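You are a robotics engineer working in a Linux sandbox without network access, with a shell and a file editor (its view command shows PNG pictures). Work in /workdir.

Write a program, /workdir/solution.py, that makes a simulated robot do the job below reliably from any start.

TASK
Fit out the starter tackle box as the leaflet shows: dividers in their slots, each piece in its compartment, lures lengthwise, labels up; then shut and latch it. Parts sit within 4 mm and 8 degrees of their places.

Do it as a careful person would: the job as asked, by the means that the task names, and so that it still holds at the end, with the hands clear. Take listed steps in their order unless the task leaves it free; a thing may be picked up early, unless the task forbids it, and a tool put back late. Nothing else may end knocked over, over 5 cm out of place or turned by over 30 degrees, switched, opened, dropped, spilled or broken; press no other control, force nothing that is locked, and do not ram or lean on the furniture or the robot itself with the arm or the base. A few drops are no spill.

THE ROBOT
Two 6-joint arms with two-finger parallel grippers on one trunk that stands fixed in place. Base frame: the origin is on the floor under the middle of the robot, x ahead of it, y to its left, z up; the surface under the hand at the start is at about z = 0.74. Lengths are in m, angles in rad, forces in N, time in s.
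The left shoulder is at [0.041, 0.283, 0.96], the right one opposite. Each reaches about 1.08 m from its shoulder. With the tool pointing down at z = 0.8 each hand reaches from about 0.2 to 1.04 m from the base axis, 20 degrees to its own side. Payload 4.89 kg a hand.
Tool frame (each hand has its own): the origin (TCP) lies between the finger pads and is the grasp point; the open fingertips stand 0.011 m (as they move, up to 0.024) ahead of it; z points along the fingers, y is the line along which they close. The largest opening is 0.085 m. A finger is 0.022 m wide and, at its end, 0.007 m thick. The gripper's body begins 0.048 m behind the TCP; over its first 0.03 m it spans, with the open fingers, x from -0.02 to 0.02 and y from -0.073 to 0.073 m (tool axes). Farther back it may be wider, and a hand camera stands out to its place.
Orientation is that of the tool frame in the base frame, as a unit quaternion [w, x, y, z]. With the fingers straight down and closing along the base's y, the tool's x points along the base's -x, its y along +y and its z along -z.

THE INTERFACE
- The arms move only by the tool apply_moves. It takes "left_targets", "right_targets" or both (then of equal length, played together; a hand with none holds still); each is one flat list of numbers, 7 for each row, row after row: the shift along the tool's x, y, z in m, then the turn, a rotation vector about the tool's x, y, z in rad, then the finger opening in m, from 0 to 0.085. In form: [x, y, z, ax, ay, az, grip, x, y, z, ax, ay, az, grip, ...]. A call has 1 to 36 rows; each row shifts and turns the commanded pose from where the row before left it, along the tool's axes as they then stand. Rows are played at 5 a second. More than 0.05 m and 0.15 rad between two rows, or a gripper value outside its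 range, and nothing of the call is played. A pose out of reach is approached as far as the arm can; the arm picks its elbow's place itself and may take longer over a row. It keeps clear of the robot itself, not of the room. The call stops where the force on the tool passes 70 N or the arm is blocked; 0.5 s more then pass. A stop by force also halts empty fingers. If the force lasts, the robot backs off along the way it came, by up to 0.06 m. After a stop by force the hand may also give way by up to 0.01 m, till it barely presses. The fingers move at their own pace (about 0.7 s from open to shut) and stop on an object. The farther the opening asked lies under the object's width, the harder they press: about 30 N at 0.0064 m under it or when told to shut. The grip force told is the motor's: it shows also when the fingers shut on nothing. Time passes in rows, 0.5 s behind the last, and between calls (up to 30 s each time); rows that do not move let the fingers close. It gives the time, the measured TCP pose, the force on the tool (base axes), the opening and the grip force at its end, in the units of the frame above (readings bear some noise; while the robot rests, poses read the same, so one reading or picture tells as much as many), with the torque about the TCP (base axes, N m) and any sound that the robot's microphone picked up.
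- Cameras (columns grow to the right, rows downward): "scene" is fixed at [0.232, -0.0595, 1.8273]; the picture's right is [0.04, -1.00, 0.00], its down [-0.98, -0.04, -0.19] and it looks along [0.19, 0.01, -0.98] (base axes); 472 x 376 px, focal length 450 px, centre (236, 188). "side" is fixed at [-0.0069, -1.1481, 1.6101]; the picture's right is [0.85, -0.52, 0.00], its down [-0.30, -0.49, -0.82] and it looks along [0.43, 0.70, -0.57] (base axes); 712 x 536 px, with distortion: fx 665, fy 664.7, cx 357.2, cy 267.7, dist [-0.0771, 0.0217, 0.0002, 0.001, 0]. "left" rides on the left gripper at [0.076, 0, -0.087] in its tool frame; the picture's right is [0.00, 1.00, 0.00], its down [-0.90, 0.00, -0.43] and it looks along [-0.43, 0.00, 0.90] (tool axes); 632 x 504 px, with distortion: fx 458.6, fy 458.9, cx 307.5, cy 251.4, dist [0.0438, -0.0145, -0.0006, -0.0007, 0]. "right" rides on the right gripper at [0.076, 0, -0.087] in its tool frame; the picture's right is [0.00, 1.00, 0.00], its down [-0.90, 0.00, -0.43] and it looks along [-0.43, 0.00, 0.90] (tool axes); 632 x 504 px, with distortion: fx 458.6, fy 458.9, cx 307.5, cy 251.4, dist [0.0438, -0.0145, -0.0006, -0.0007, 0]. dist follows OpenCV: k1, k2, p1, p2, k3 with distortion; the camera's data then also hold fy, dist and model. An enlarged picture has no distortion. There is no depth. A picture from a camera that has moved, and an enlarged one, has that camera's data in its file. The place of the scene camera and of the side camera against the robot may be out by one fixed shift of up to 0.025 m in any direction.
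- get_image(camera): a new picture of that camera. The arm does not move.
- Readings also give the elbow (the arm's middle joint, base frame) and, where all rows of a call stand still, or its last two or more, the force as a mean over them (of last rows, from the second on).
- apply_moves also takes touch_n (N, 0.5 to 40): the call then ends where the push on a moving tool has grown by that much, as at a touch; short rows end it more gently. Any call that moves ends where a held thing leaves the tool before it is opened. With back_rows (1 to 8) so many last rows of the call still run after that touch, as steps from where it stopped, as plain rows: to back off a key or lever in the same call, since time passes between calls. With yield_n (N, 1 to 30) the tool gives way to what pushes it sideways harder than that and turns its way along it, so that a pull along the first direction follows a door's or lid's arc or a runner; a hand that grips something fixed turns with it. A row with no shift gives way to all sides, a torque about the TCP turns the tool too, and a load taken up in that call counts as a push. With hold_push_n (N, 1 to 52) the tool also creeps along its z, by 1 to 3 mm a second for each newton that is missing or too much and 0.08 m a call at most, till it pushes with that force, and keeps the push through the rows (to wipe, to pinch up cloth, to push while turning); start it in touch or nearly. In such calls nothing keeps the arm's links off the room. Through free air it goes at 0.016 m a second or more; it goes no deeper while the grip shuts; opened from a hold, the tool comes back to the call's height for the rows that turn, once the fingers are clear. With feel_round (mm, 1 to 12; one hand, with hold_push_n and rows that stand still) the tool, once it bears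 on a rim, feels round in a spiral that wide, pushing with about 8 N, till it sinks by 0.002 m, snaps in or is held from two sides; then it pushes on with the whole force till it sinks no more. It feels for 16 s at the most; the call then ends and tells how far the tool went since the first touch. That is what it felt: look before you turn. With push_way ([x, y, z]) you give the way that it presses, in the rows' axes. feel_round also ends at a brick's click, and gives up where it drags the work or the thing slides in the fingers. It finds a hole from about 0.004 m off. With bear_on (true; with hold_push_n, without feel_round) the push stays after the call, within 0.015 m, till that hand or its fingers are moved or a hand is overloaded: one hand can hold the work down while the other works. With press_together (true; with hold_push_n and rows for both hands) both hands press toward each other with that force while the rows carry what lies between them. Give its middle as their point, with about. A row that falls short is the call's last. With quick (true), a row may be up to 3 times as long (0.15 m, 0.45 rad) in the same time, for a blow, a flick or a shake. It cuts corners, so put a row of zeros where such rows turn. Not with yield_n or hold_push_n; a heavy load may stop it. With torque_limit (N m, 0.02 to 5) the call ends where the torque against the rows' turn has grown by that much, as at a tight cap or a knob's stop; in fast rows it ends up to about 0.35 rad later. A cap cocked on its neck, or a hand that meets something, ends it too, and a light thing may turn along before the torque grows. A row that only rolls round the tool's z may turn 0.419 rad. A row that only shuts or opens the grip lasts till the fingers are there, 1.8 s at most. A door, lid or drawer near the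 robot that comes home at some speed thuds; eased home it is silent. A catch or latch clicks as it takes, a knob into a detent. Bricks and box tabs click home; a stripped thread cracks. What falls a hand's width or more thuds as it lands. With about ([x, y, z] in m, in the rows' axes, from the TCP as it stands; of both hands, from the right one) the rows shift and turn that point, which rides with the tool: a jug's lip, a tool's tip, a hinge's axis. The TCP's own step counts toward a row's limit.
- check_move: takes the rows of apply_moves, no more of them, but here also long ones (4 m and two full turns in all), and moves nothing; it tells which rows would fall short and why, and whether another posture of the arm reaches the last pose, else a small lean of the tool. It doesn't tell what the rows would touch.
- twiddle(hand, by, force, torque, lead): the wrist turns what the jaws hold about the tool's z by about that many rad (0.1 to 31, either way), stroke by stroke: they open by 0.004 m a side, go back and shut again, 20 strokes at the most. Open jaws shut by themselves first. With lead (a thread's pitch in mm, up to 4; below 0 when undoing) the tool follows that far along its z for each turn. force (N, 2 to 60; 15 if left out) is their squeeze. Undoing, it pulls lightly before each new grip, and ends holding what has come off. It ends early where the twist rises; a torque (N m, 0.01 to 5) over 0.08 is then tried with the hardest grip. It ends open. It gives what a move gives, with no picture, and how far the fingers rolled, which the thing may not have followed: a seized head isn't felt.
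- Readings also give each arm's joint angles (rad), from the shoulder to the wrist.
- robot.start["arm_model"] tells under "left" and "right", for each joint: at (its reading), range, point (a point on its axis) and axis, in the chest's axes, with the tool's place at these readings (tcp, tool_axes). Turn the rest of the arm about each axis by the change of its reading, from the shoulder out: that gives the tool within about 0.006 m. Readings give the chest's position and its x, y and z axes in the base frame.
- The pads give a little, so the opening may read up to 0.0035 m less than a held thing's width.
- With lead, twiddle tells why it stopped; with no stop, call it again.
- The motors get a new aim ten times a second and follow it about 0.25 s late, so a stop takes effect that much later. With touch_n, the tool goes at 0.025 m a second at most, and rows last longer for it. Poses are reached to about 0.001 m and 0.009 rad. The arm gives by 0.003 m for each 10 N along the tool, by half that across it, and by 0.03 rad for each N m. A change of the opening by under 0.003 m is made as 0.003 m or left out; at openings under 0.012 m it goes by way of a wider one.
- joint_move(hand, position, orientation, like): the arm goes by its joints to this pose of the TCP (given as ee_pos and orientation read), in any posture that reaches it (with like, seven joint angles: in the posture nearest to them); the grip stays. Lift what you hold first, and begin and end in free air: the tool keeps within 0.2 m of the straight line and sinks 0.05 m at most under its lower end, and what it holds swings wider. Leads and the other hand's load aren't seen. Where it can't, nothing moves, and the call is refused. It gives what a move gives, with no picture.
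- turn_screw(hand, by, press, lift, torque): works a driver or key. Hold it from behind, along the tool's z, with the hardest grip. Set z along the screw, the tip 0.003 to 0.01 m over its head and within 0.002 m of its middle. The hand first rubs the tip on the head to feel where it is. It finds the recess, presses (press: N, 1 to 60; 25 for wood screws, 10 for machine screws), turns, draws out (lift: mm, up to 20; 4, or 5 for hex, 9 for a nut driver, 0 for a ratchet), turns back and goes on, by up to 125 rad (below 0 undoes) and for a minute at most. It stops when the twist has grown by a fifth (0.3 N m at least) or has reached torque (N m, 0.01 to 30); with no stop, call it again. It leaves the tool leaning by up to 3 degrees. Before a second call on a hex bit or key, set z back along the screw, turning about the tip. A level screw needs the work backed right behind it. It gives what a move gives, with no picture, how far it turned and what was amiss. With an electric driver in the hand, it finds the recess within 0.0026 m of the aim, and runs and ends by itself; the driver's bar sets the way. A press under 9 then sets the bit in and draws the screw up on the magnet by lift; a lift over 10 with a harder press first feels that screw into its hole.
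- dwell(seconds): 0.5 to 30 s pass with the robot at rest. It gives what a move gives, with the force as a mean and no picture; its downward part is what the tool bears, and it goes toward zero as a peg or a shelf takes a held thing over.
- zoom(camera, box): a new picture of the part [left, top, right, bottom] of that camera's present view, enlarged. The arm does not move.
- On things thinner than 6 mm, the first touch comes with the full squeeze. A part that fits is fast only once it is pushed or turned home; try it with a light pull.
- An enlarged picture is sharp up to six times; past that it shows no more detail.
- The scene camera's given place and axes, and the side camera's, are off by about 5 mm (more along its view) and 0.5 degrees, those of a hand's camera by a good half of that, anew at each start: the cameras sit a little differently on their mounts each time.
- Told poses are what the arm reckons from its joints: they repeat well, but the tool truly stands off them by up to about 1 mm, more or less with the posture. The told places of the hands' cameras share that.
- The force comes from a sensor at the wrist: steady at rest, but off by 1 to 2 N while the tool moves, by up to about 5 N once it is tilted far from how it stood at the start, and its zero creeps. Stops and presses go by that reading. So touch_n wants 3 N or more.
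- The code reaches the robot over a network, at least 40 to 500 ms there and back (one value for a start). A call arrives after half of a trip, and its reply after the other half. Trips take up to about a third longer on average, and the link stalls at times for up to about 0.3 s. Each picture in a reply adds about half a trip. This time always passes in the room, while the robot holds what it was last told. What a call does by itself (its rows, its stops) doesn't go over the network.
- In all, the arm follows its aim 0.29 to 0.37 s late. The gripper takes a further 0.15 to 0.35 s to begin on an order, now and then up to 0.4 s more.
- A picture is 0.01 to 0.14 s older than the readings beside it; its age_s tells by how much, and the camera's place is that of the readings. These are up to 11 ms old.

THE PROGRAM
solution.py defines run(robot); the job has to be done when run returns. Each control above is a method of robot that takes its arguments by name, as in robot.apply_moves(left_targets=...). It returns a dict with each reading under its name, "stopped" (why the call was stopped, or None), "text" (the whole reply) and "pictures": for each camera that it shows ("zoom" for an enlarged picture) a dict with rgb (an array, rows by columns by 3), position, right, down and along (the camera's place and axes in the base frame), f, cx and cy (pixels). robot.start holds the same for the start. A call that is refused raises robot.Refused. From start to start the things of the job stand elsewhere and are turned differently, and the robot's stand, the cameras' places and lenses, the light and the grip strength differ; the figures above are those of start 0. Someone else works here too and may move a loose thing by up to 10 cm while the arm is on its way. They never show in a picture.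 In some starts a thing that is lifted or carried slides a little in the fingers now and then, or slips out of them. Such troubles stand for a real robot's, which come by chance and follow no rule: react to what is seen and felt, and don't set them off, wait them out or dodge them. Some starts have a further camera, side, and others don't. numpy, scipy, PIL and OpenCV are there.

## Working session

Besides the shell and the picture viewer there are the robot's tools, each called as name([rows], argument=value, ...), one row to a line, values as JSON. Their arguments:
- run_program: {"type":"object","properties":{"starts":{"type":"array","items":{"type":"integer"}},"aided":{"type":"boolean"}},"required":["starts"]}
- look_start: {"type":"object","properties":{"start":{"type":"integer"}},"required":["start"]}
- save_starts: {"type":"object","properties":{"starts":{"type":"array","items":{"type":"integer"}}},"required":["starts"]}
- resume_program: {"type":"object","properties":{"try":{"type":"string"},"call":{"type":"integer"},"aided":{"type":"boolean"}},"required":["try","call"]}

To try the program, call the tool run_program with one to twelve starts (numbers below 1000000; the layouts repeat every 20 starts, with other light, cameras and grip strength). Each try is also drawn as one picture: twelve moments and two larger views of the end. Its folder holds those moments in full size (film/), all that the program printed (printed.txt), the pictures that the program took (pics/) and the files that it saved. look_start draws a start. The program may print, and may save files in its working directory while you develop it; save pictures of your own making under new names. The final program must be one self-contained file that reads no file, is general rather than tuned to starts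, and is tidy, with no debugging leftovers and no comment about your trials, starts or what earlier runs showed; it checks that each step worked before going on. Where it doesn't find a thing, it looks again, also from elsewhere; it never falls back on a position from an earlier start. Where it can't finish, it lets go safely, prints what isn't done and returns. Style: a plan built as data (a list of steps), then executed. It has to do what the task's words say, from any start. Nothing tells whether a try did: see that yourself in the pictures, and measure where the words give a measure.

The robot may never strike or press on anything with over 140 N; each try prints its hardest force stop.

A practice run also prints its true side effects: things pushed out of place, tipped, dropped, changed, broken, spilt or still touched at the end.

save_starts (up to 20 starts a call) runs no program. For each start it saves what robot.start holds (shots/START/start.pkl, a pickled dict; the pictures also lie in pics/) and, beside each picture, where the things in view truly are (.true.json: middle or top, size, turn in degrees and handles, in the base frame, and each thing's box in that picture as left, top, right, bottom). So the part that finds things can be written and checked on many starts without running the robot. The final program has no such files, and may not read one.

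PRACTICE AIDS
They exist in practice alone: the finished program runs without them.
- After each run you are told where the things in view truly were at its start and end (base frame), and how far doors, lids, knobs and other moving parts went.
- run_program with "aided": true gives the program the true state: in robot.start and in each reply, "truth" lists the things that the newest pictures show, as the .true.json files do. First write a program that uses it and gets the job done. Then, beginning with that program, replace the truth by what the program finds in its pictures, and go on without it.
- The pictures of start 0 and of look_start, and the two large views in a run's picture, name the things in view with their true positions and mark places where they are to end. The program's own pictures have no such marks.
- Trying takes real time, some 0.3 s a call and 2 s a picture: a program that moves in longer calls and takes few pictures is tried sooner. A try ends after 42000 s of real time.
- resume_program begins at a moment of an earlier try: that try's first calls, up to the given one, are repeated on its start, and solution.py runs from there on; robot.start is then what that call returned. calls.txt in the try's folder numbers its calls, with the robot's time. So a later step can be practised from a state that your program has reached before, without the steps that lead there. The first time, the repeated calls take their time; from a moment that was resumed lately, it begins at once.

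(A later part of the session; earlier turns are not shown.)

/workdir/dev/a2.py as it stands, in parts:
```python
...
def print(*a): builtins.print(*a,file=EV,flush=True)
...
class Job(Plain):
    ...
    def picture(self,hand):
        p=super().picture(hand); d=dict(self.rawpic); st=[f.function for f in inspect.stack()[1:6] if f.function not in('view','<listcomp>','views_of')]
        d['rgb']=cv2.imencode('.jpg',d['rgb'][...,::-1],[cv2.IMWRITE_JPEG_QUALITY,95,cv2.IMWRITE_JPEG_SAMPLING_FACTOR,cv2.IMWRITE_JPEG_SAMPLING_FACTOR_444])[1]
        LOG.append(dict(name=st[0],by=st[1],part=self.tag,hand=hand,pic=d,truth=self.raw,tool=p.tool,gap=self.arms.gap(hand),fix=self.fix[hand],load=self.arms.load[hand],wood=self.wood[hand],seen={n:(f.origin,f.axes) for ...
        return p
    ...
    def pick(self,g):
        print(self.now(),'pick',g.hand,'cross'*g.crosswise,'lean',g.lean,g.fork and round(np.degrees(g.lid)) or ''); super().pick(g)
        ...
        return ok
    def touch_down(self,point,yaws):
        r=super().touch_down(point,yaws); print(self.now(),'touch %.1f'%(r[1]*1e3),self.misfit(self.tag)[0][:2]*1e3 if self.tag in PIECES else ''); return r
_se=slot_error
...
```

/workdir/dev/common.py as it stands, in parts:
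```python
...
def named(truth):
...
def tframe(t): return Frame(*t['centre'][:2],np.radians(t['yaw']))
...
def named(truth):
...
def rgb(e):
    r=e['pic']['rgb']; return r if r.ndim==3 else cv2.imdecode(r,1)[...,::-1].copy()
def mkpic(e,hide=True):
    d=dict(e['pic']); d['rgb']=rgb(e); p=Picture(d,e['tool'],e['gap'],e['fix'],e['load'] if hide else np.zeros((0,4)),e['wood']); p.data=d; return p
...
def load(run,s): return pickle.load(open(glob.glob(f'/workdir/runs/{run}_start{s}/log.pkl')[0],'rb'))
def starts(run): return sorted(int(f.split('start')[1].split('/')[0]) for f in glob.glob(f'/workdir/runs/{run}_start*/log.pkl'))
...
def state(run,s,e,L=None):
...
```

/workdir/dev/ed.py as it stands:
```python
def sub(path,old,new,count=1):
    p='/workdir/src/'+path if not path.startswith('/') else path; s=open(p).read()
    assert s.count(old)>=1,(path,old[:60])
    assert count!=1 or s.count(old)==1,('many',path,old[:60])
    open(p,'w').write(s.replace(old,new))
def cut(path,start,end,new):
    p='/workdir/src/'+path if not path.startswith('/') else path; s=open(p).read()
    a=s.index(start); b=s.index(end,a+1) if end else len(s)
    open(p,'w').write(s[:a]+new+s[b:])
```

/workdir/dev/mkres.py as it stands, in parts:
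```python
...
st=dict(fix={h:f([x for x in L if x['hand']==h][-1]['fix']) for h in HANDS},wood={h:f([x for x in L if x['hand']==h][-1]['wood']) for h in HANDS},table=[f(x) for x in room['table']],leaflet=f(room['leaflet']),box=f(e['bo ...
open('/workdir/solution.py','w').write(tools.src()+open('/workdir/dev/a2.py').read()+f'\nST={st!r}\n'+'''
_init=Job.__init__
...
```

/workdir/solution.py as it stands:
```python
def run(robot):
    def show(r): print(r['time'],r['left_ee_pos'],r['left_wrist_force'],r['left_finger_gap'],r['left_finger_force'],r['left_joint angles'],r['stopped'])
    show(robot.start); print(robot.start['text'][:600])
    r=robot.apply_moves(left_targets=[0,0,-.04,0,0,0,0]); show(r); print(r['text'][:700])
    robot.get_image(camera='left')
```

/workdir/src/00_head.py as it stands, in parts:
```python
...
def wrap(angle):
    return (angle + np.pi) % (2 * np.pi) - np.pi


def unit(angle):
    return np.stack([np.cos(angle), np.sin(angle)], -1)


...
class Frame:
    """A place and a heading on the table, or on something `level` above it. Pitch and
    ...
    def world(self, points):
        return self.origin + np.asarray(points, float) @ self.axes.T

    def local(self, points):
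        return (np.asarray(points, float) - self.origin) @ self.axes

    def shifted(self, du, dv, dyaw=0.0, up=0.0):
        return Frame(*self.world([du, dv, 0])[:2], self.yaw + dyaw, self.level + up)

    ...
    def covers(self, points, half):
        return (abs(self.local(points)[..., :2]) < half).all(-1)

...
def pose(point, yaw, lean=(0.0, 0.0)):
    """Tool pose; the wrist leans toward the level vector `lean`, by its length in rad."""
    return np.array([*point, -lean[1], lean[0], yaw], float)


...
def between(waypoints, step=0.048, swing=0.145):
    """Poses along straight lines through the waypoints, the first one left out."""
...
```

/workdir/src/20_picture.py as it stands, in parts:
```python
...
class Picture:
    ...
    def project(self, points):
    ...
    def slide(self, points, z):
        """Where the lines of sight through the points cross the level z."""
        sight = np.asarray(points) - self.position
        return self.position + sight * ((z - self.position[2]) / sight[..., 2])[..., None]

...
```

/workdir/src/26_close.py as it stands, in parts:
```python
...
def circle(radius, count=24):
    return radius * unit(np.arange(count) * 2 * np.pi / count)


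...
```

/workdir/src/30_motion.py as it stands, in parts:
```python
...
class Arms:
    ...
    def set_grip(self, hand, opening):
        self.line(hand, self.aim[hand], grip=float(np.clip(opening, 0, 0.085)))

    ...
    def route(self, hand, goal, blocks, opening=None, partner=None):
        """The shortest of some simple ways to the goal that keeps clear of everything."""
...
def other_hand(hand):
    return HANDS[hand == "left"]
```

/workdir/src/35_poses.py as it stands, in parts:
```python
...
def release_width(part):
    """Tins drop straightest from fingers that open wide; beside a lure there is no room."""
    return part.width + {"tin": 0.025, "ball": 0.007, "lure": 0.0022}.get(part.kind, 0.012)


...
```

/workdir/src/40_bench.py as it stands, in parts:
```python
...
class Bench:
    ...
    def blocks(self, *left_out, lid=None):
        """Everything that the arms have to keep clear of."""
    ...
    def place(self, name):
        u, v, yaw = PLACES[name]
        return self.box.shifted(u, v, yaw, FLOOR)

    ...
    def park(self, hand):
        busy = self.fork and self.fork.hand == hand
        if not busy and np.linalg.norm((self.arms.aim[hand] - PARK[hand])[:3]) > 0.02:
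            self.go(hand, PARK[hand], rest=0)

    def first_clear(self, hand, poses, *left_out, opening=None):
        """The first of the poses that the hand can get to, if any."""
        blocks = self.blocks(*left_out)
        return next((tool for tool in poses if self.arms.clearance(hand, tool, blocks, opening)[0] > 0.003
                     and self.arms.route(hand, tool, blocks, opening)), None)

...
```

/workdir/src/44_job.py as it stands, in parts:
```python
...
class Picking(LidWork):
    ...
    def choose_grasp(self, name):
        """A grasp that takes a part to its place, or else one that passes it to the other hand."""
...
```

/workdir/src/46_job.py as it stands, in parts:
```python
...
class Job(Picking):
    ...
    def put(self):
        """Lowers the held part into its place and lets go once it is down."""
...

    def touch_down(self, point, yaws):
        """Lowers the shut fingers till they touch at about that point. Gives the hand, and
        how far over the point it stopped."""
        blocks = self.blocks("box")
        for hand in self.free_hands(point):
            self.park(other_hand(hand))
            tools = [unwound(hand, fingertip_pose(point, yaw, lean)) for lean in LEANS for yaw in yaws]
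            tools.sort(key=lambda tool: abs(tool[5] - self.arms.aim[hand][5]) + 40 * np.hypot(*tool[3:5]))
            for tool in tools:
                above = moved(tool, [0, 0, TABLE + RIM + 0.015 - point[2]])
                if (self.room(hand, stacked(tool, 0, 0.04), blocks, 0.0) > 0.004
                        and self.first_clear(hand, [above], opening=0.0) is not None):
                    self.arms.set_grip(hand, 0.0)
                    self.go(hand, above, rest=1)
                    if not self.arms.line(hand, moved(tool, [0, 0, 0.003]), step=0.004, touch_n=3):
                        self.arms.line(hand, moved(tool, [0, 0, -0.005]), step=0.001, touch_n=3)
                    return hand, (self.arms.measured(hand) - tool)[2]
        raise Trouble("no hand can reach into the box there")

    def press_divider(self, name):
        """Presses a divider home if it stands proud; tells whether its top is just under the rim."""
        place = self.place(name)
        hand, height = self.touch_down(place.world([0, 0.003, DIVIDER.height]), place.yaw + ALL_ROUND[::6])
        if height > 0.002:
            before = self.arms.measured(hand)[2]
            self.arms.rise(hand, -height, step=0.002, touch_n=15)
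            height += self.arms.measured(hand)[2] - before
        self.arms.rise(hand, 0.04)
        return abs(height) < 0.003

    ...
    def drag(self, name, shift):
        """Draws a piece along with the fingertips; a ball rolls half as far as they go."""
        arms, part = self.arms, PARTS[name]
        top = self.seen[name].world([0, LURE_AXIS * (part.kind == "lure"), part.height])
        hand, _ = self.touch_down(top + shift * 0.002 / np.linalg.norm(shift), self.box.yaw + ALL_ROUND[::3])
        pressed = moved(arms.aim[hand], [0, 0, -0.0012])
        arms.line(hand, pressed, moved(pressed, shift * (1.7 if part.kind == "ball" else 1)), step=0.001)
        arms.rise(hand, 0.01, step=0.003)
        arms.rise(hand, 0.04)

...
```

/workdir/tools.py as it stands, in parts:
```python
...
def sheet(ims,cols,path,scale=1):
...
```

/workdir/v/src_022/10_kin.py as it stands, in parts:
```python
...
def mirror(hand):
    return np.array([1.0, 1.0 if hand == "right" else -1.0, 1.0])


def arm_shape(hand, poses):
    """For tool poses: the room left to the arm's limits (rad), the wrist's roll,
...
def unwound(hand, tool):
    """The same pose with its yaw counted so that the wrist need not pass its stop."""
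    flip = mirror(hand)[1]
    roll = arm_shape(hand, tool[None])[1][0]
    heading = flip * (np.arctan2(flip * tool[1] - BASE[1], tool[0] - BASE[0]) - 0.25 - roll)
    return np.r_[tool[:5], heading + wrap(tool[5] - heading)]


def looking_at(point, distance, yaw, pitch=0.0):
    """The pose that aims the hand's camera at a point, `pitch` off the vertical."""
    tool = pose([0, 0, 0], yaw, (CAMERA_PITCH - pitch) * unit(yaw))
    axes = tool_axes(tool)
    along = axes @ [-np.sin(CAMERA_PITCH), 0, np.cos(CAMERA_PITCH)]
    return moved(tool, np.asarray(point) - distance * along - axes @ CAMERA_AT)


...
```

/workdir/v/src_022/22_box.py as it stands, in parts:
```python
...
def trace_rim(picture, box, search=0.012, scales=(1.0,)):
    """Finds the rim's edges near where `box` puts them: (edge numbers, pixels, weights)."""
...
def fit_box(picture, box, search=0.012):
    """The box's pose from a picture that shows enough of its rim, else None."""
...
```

View /workdir/v/a.png

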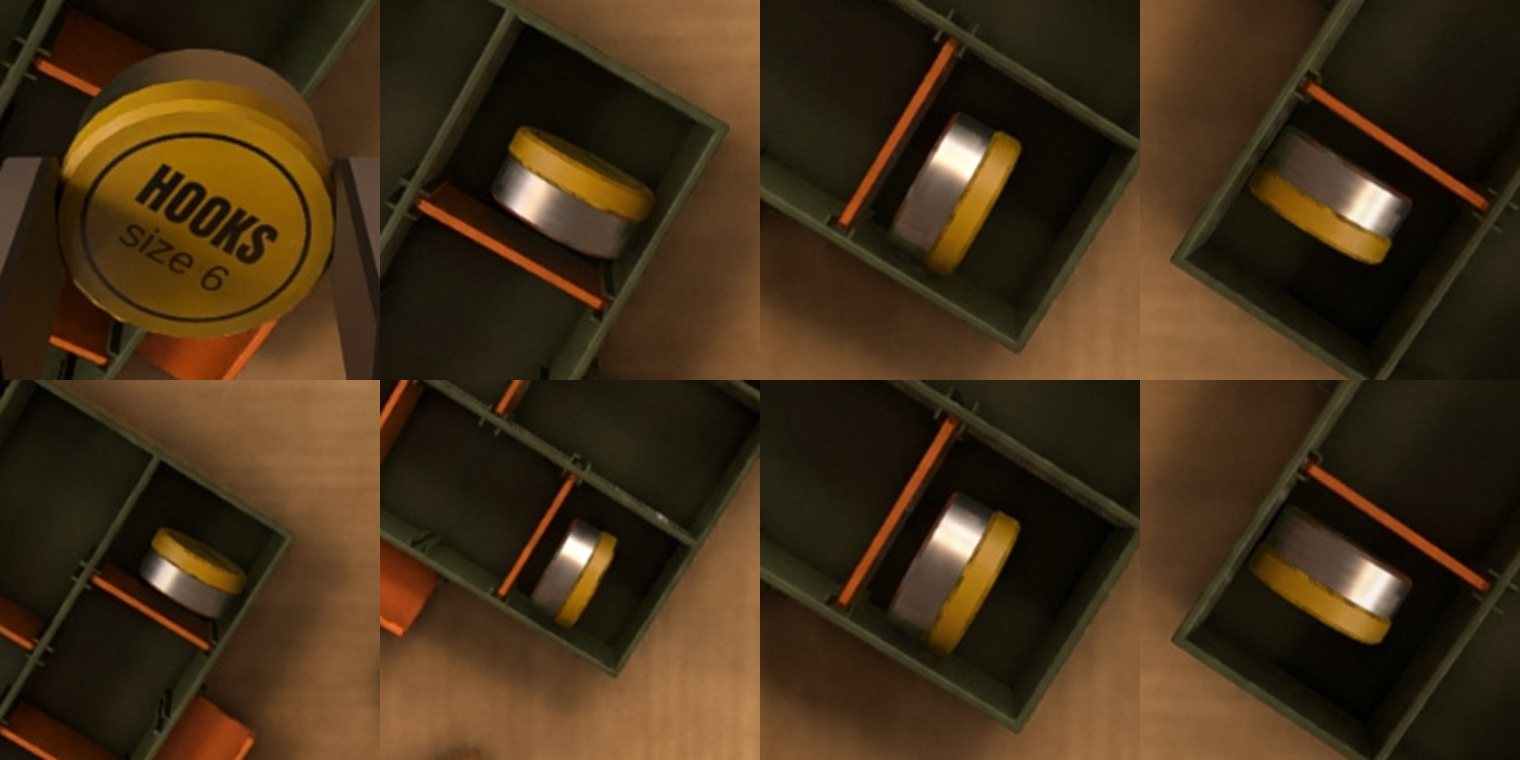

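```bash
cd /workdir && cat > dev/j3.py <<'EOF'
def _show(self,name):
    g=self.choose_grasp(name); self.pick(g); a=self.arms; h=g.hand; o=other_hand(h); m=mirror(h)[1]
    for tilt in (.7,1.5):
        tool=self.first_clear(h,[pose(MEETING,y,tilt*unit(-m*np.pi/2)) for y in ALL_ROUND]); self.go(h,tool)
        for pitch,dy in ((.5,0),(1.2,0)):
            v=self.first_clear(o,[looking_at(MEETING,.22,m*np.pi/2*-1+w,pitch) for w in (0,.4,-.4,np.pi)])
            if v is not None: self.go(o,v,grip=.085); self.picture(o)
        self.park(o)
    self.put()
Job.show=_show
PLAN[3:]=[[Step('show',(n,)) for n in PIECES if PIECES[n].kind=='tin']]; TRIES=ROUNDS=1
EOF
cat > v/e.py <<'EOF'
exec(open('/workdir/dev/ed.py').read())
sub('46_job.py','''    def touch_down(self, point, yaws):
        """Lowers the shut fingers till''','''    def touch_down(self, point, yaws, opening):
        """Lowers the fingers till''')
sub('46_job.py','''blocks, 0.0) > 0.004
                        and self.first_clear(hand, [above], opening=0.0) is not None):
                    self.arms.set_grip(hand, 0.0)
''','''blocks, opening) > 0.004
                        and self.first_clear(hand, [above], opening=opening) is not None):
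                    self.arms.set_grip(hand, opening)
''')
sub('46_job.py','''        place = self.place(name)
        hand, height = self.touch_down(place.world([0, 0.003, DIVIDER.height]), place.yaw + ALL_ROUND[::6])
''','''        place, opening = self.place(name), release_width(DIVIDER)
        beside = place.world([0, opening / 2 + 0.0035, DIVIDER.height])
        hand, height = self.touch_down(beside, place.yaw + ALL_ROUND[::6], opening)
''')
sub('46_job.py','self.box.yaw + ALL_ROUND[::3])\n        pressed','self.box.yaw + ALL_ROUND[::3], 0.002)\n        pressed')
sub('/workdir/dev/a2.py','def touch_down(self,point,yaws):\n        r=super().touch_down(point,yaws)','def touch_down(self,*a):\n        r=super().touch_down(*a)')
EOF
python3 v/e.py; cat src/*.py dev/a2.py dev/j3.py > solution.py; python3 -c "import solution"
```

```text
(no output)
```

run_program(starts=[204], aided=true)

```text
start 204: the program ran to its end; ended at 228 s after 115 calls; force stops 0; side effects: kit shot is still touched; picture: runs/028_start204/film.png
truly, at the start (base frame, m): starter tackle box middle [0.493, -0.057, 0.76], turned -179.0 degrees; divider middle [0.48, 0.3, 0.762], turned -101.0 degrees; divider middle [0.473, 0.266, 0.762], turned -101.0 degrees; divider middle [0.467, 0.233, 0.762], turned -101.0 degrees; divider middle [0.46, 0.2, 0.762], turned -101.0 degrees; divider middle [0.454, 0.166, 0.762], turned -101.0 degrees; divider middle [0.447, 0.133, 0.762], turned -101.0 degrees; leader spool middle [0.381, 0.393, 0.749], turned -64.0 degrees; popper middle [0.549, -0.394, 0.749], turned -132.0 degrees; split shot tin middle [0.631, 0.412, 0.75], turned 7.0 degrees; bead jar middle [0.325, 0.234, 0.754], turned 35.0 degrees; bobber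 middle [0.332, -0.135, 0.756], turned 113.0 degrees; crankbait middle [0.354, -0.219, 0.748], turned -113.0 degrees; crankbait middle [0.303, 0.014, 0.748], turned -155.0 degrees; cannonball sinker middle [0.336, -0.339, 0.753], turned -179.0 degrees; hook tin middle [0.326, 0.146, 0.75], turned 17.0 degrees
truly, at the end (base frame, m): starter tackle box middle [0.493, -0.057, 0.76], turned -179.0 degrees; divider middle [0.48, 0.3, 0.762], turned -101.0 degrees; divider middle [0.473, 0.266, 0.762], turned -101.0 degrees; divider middle [0.467, 0.233, 0.762], turned -101.0 degrees; divider middle [0.46, 0.2, 0.762], turned -101.0 degrees; divider middle [0.454, 0.166, 0.762], turned -101.0 degrees; divider middle [0.447, 0.133, 0.762], turned -101.0 degrees; leader spool middle [0.585, 0.139, 0.749], turned -61.0 degrees; popper middle [0.549, -0.394, 0.749], turned -132.0 degrees; split shot tin middle [0.397, 0.472, 1.067], turned 11.0 degrees; bead jar middle [0.585, 0.181, 0.763], turned 14.0 degrees; bobber middle [0.332, -0.135, 0.756], turned 113.0 degrees; crankbait middle [0.354, -0.219, 0.748], turned -113.0 degrees; crankbait middle [0.303, 0.014, 0.748], turned -155.0 degrees; cannonball sinker middle [0.336, -0.339, 0.753], turned -179.0 degrees; hook tin middle [0.591, 0.282, 0.75], turned -70.0 degrees
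```

```bash
cd /workdir && cut -c1-140 runs/028_start204/events.txt | tail -18; python3 - <<'EOF'
exec(open('/workdir/dev/common.py').read())
L=load('028',204); ims=[]
for e in L:
    if e['name']=='_show':
        t=named(e['truth']).get(e['part'])
        if not t: continue
        p=mkpic(e); c=np.clip(p.project(t['centre']).astype(int),80,[552,424]); ims.append(cv2.resize(rgb(e)[c[1]-80:c[1]+80,c[0]-80:c[0]+80],(300,300),interpolation=cv2.INTER_CUBIC))
tools.sheet(ims,4,'v/a.png',1)
EOF
```

```text
  File "solution.py", line 1275, in go
    self.arms.travel(hand, goal, self.blocks(*left_out), grip, rest)
    ~~~~~~~~~~~~~~~~^^^^^^^^^^^^^^^^^^^^^^^^^^^^^^^^^^^^^^^^^^^^^^^^
  File "solution.py", line 1070, in travel
    way = self.route(hand, goal, blocks, opening)
  File "solution.py", line 1036, in route
    start, goal = self.aim[hand], unwound(hand, goal)
                                  ~~~~~~~^^^^^^^^^^^^
  File "solution.py", line 288, in unwound
    roll = arm_shape(hand, tool[None])[1][0]
                           ~~~~^^^^^^
TypeError: 'NoneType' object is not subscriptable

show split shot tin: 'NoneType' object is not subscriptable
let go: the left hand did not get there: None
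let go: the left hand did not get there: None
  RESULT split shot tin [-109.3  -99.5] yaw -174 tilt 40 boxerr [0.5 0.8]
Not done: show leader spool, show bead jar, show hook tin, show split shot tin
```

View /workdir/v/a.png

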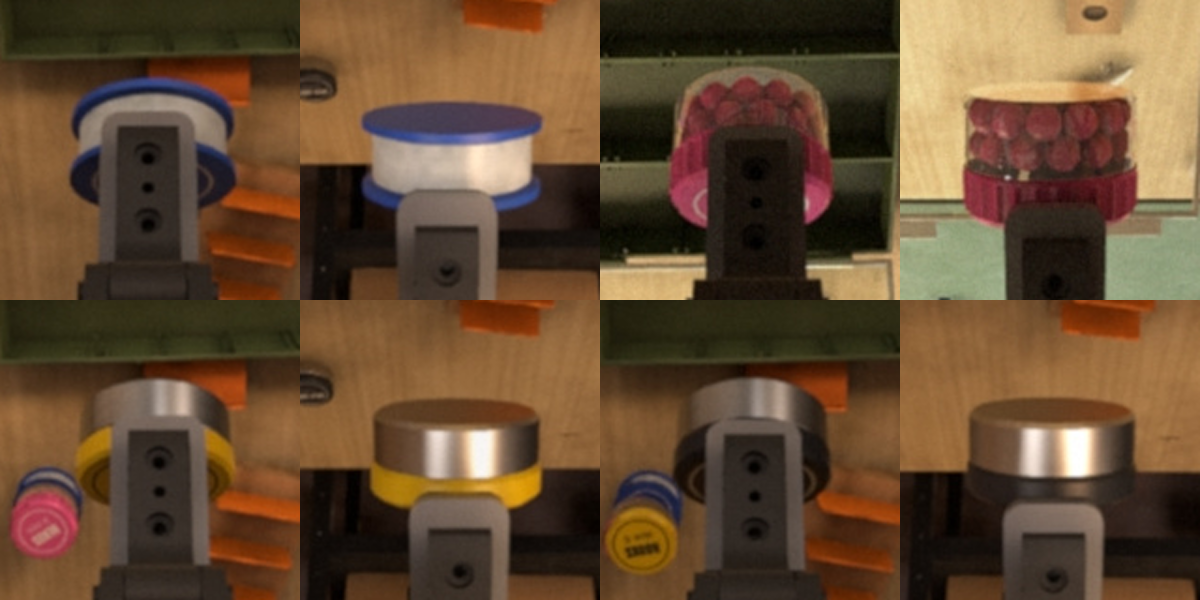

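```bash
cd /workdir && grep -v "^ \|^$\|Error" runs/028_start204/events.txt | cut -c1-120; tail -14 runs/028_start204/calls.txt | tr '\n' '|'; python3 - <<'EOF'
exec(open('/workdir/dev/common.py').read())
L=load('028',204); e=[x for x in L if x['name']=='_show'][-1]; j=state('028',204,e,L); h='left'; m=mirror(h)[1]
j.arms.load[h]=NO_LOAD; j.arms.grip[h]=.04
last=[x for x in L if x['hand']=='left'][-1]; print('last left',last['tool']); j.arms.aim[h]=last['tool'].copy()
tool=j.first_clear(h,[pose(MEETING,y,.7*unit(-m*np.pi/2)) for y in ALL_ROUND]); print(tool,unwound(h,tool)); w=j.arms.route(h,tool,j.blocks()); P=between(w); print(np.array(w)); print(arm_shape(h,P)[0].min(),arm_shape(h,P)[1])
EOF
```

```text
0 > survey
13 > calibrate left
41 > calibrate right
64 > take stock
64 > show leader spool
show leader spool: 'NoneType' object is not subscriptable
116 > show bead jar
show bead jar: 'NoneType' object is not subscriptable
157 > show hook tin
show hook tin: 'NoneType' object is not subscriptable
194 > show split shot tin
show split shot tin: 'NoneType' object is not subscriptable
let go: the left hand did not get there: None
let go: the left hand did not get there: None
Not done: show leader spool, show bead jar, show hook tin, show split shot tin
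102 200.4 s get_image|103 201.7 s apply_moves|104 203.2 s apply_moves|105 205.5 s apply_moves|106 207.2 s apply_moves|107 208.9 s apply_moves|108 212.3 s apply_moves|109 215.8 s apply_moves|110 216.1 s get_image|111 218.5 s apply_moves|112 218.7 s get_image|113 222.4 s apply_moves|114 225.1 s apply_moves|115 228.1 s apply_moves|last left [ 0.63  0.41  0.79 -0.    0.   -0.  ]
[ 0.52  0.    1.06 -0.7   0.    0.  ] [ 0.52  0.    1.06 -0.7   0.   -0.  ]
[[ 0.63  0.41  0.79 -0.    0.   -0.  ]
 [ 0.52  0.    1.06 -0.7   0.   -0.  ]]
0.4333369710710243 [-0.19 -0.15 -0.12 -0.08 -0.03  0.02  0.07  0.13  0.19  0.26  0.34]
```

View /workdir/runs/028_start204/film.png

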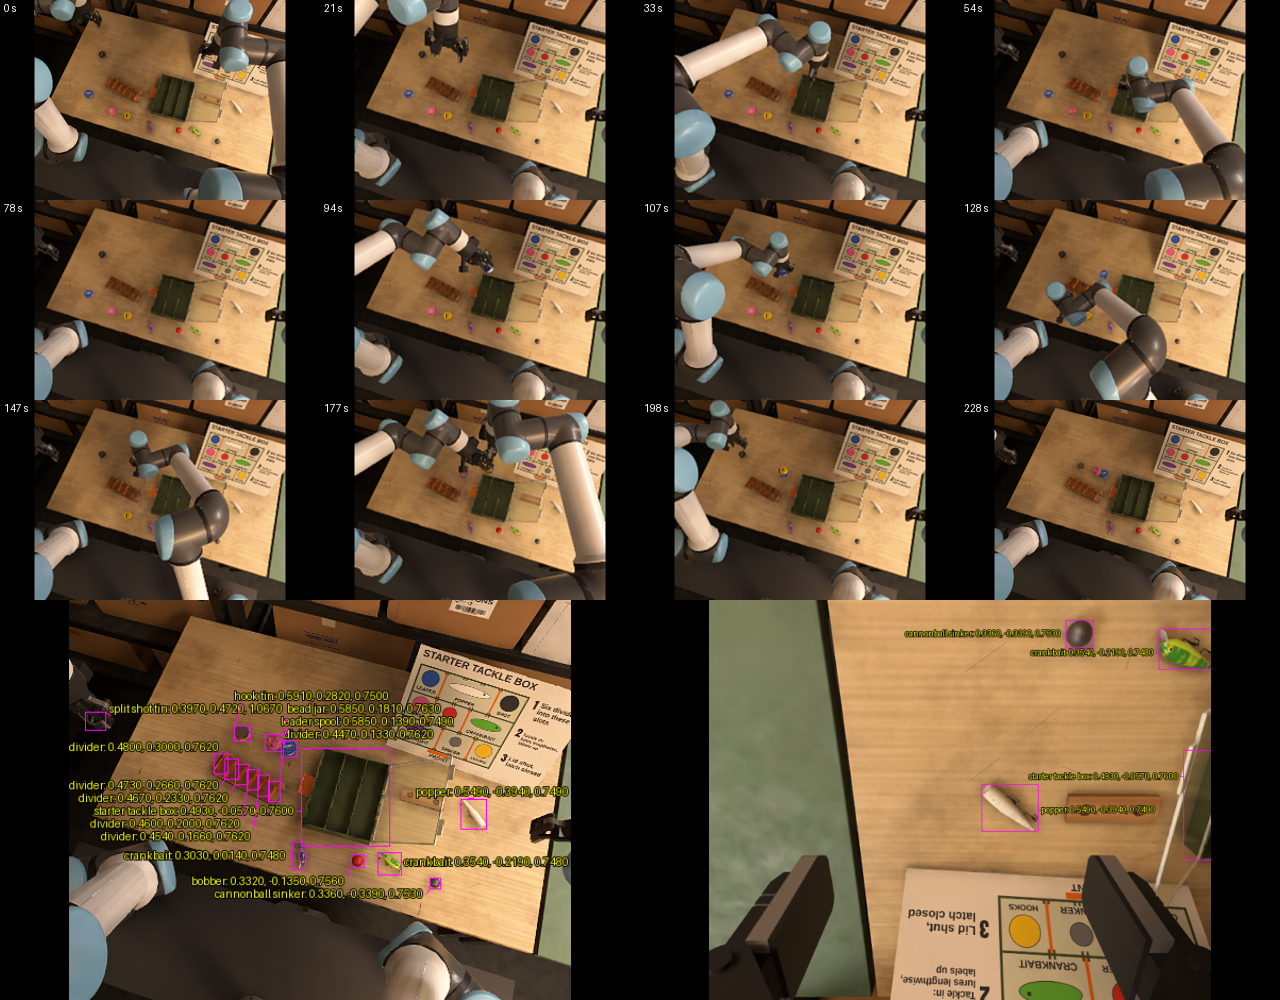

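```bash
cd /workdir && grep -m1 -A16 "> stow purple" runs/024_start200/events.txt | cut -c1-110; grep -m1 -B8 -A6 "does not stand" runs/024_start209/events.txt | cut -c1-110;  grep -m1 -B7 -A5 "does not sit" runs/024_start209/events.txt | cut -c1-110; grep -m1 -B8 -A16 "does not go" runs/024_start205/events.txt | cut -c1-110
```

```text
567 > stow purple crankbait
  567 pick right  lean 0 
  597 MISS purple crankbait 2
  601 MISS purple crankbait 2
stow purple crankbait: the purple crankbait does not sit in its place
  607 MISS purple crankbait 2
  615 MISS purple crankbait 2
  629 BOX True 4.2 examine_piece
  629 MISS purple crankbait 2
  637 BOX True 3.5 examine_piece
  637 MISS purple crankbait 2
  RESULT purple crankbait [1.9 0.8] yaw 0 tilt 0 boxerr [ 1.5 -1.5]
669 > stow bobber
  669 pick right  lean 0 60
  674 BOX True 2.7 look_at_box
  729 LOCERR bobber [-1.2 -2.5] 2
  729 pick left  lean 0 
0 > survey
13 > calibrate left
36 > calibrate right
60 > take stock
  seen 15 rack [704. 174.] bar None
60 > stow divider 1
  60 pick left  lean 0 
  109 touch -3.2 
stow divider 1: the divider 1 does not stand in its slot
  127 DIV err [-0.1  0.2  4.4] tilt 2 true 0 z [0.744, 0.779] divider
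  127 pick right  lean 0 
  152 BOX False 0.0 check_box
  155 BOX True 14.8 look_at_box
  155 BOX True 3.0 look_at_box
  177 touch 0.1 
  639 touch -1.1 [ 3.9 -2.6]
  646 BOX True 3.8 examine_piece
  655 touch -1.1 [-0.5 -3.6]
  662 BOX True 3.6 examine_piece
  671 touch -1.1 [1.6 3.1]
  678 BOX True 3.4 examine_piece
  687 touch -0.9 [-1.6 -3.3]
stow hook tin: the hook tin does not sit in its place
  694 BOX True 3.5 examine_piece
  703 touch -1.1 [1.6 2.9]
  710 BOX True 3.6 examine_piece
  RESULT hook tin [-1.1 -0.9] yaw -108 tilt 0 boxerr [-3.3 -0.8]
710 > stow popper
  160 STOP stopped in row 4 (left hand): the held thing left the tool; the commanded pose is now the measured 
stow divider 3: the divider 3 has not come along
  176 DIV err [0.7 0.8 1.9] tilt 1 true 1 z [0.745, 0.78] divider
  176 pick left  lean 0 
  217 touch 0.0 
218 > stow divider 4
  218 pick left  lean 0 60
  276 STOP stopped in row 2 (left hand): it sank and bears again, or is held from two sides; the commanded pos
stow divider 4: the divider 4 does not go into its place
stow divider 4: the divider 4 does not go into its place
  332 DIV err [ 0.6  0.3 -0.3] tilt 1 true 1 z [0.74, 0.775] divider
  332 pick left  lean 0 
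  354 BOX True 5.0 check_box
  372 touch -0.1 
373 > stow divider 5
  373 pick left  lean 0 60
  439 touch 0.0 
440 > stow divider 6
  440 pick left  lean 0 60
  488 BOX True 3.1 check_box
  506 touch -0.2 
507 > stow leader spool
  507 pick left  lean -0.35 
  RESULT leader spool [0.4 0.4] yaw 26 tilt 0 boxerr [0.6 0.4]
546 > stow split shot tin
```

```bash
cd /workdir && cat > dev/t_follow.py <<'EOF'
exec(open('/workdir/dev/common.py').read())
import collections; rng=np.random.default_rng(0); C=collections.defaultdict(list); ims=[]
for run in sys.argv[1:]:
  for s in starts(run):
    for e in load(run,s):
        if e['name'] not in('examine_piece','check_box','look_at_box') or not e['lid']: continue
        T=named(e['truth']); 
        if 'box' not in T: continue
        t=tframe(T['box']); p=mkpic(e); c=t.local(p.slide(p.position+p.axes[:,2],TABLE+.02))
        if e['name']=='examine_piece' and not t.covers(t.world(c),BOX_HALF): continue
        b=Frame(*e['box']); y=b.yaw if abs(wrap(b.yaw-t.yaw))<.01 else t.yaw
        f=fit_box(p,Frame(*t.xy,y).shifted(*rng.uniform(-.002,.002,2)),.005)
        if f is None: C[e['name']].append([np.nan]*2); continue
        d=t.local(f.origin)[:2]*1e3; C[e['name']].append(d)
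        if abs(d).max()>2.3:
            print(s,round(e['time']),e['name'],e['part'],e['hand'],d.round(1),end=' | ')
            if len(ims)<6 and (not ims or ims[-1][0]!=(s,e['part'])):
                im=rgb(e); tr=trace_rim(p,f,.003)
                for k,q in zip(tr[0],tr[1]): cv2.circle(im,tuple(np.round(q).astype(int)),2,(255,0,0) if RIM_OUTER[k] else (0,255,255),-1)
                ims.append(((s,e['part']),im))
print()
for k,v in C.items(): v=np.array(v); print(k,len(v),'none',np.isnan(v[:,0]).sum(),'sd',np.nanstd(v,0),'>2.3:',(abs(v).max(1)>2.3).sum())
if ims: tools.sheet([i for _,i in ims],3,'v/a.png',.8)
EOF
python3 dev/t_follow.py 024
```

```text
200 83 check_box divider 1 left [-2.6 -2.1] | 200 98 check_box divider 1 left [-2.7 -1.9] | 200 118 check_box divider 2 left [-2.7  2.6] | 200 130 check_box divider 2 left [-2.8  1.3] | 200 298 check_box divider 6 left [0.7 2.3] | 200 349 check_box leader spool left [-2.4 -2.6] | 200 358 examine_piece leader spool left [ 1.9 -2.5] | 200 372 examine_piece leader spool left [ 2.2 -2.4] | 200 387 check_box split shot tin left [-2.3  2.9] | 200 396 examine_piece split shot tin left [-1.3  2.9] | 200 411 check_box bead jar left [-0.4 -2.6] | 200 436 examine_piece bead jar left [ 3.9 -2.3] | 200 449 examine_piece bead jar left [ 4. -2.] | 200 476 examine_piece hook tin left [2.4 2.8] | 200 490 examine_piece hook tin left [2.4 3. ] | 200 629 examine_piece purple crankbait right [ 5.  -0.2] | 200 848 examine_piece split shot tin left [-2.9  3.1] | 200 865 examine_piece hook tin left [0.9 3.7] | 200 867 examine_piece popper left [-2.7  1.2] | 200 875 examine_piece popper left [-2.9  0.3] | 200 878 examine_piece green crankbait left [-0.3  2.4] | 200 881 examine_piece green crankbait left [0.1 2.4] | 201 606 check_box split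 shot tin left [-4.2 -0.5] | 201 618 examine_piece split shot tin left [-4.2 -0.1] | 201 636 examine_piece split shot tin left [-3.7 -0.3] | 201 930 examine_piece purple crankbait right [ 2.4 -1.6] | 201 934 examine_piece purple crankbait right [ 2.4 -0.9] | 201 994 check_box sinker right [3.  1.2] | 201 1081 examine_piece split shot tin left [-6.2 -0.6] | 201 1097 examine_piece green crankbait left [-4.   0.6] | 201 1106 examine_piece green crankbait left [-3.2 -0.4] | 205 577 examine_piece split shot tin right [-4.   1.5] | 205 605 examine_piece split shot tin right [-4.2  1.7] | 205 633 examine_piece split shot tin right [-4.4  1.6] | 205 662 examine_piece split shot tin right [-4.4  1.8] | 205 994 examine_piece split shot tin right [-4.6  1.4] | 205 999 examine_piece hook tin right [-3.6  1.9] | 206 478 examine_piece split shot tin left [-3.2  0.3] | 206 492 examine_piece split shot tin left [-3.4  0.4] | 208 299 examine_piece leader spool left [3.3 0.1] | 208 326 examine_piece leader spool left [3.4 0.4] | 208 441 examine_piece bead jar left [3.7 0.4] | 209 485 examine_piece split shot tin left [-3.5 -1.1] | 209 646 examine_piece hook tin left [-3.4 -0.5] | 209 678 examine_piece hook tin left [-3.1 -0.7] | 209 710 examine_piece hook tin left [-3.3 -0.8] | 209 931 examine_piece green crankbait right [-2.6  0.4] | 
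check_box 219 none 11 sd [0.87 0.72] >2.3: 10
examine_piece 403 none 0 sd [1.29 0.78] >2.3: 37
look_at_box 40 none 0 sd [0.72 0.51] >2.3: 0
```

View /workdir/v/a.png

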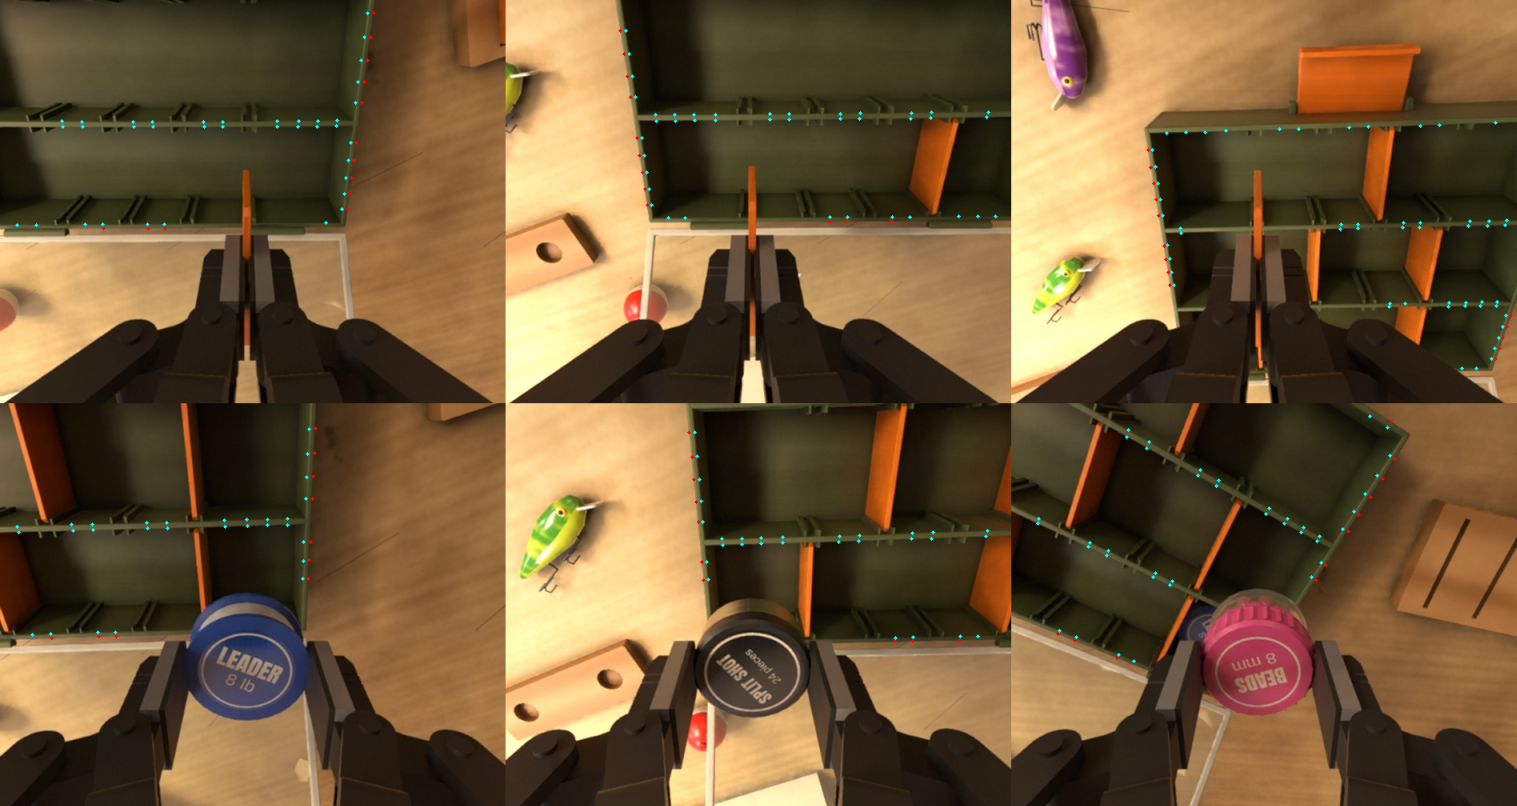

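```bash
cd /workdir && cat > v/t.py <<'EOF'
exec(open('/workdir/dev/common.py').read())
ims=[]
for s,tt in ((201,618),(201,1081),(205,577),(208,299),(209,646),(206,478)):
    e=min(load('024',s),key=lambda e:abs(e['time']-tt)); t=tframe(named(e['truth'])['box']); p=mkpic(e); f=fit_box(p,t,.005); print(s,t.local(p.position)*1e3,t.local(f.origin)*1e3,np.degrees(f.yaw-t.yaw))
    k=3; im=cv2.resize((255*(rgb(e)/255.)**.6).astype(np.uint8),None,fx=k,fy=k,interpolation=cv2.INTER_CUBIC); tr=trace_rim(p,f,.003)
    for n,q in zip(tr[0],tr[1]): cv2.circle(im,tuple(np.round((q+.5)*k).astype(int)),3,(255,0,0) if RIM_OUTER[n] else (0,255,255),-1)
    u=np.sign(t.local(p.position)[0])*.111; c=(p.project(t.world([u,np.clip(t.local(p.position)[1],-.05,.05),RIM]))*k).astype(int); c=np.clip(c,220,[632*k-220,504*k-220]); ims.append(im[c[1]-220:c[1]+220,c[0]-220:c[0]+220])
tools.sheet(ims,3,'v/a.png',1)
EOF
python3 v/t.py
```

```text
201 [ 79.07  33.52 267.36] [-4.22 -0.05  0.  ] 0.34584554213221824
201 [ 56.7   59.73 267.26] [ 0.94 -0.52  0.  ] -0.2087267050344391
205 [ 82.53  33.46 266.19] [-3.98  1.45  0.  ] -0.7255379787445301
208 [-82.9   36.15 263.52] [3.34 0.11 0.  ] 0.11851395582061425
209 [ 84.44 -38.42 259.1 ] [-3.37 -0.51  0.  ] -0.6548400365759091
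206 [ 81.55  39.7  267.62] [-3.18  0.32  0.  ] 0.5103908153721407
```

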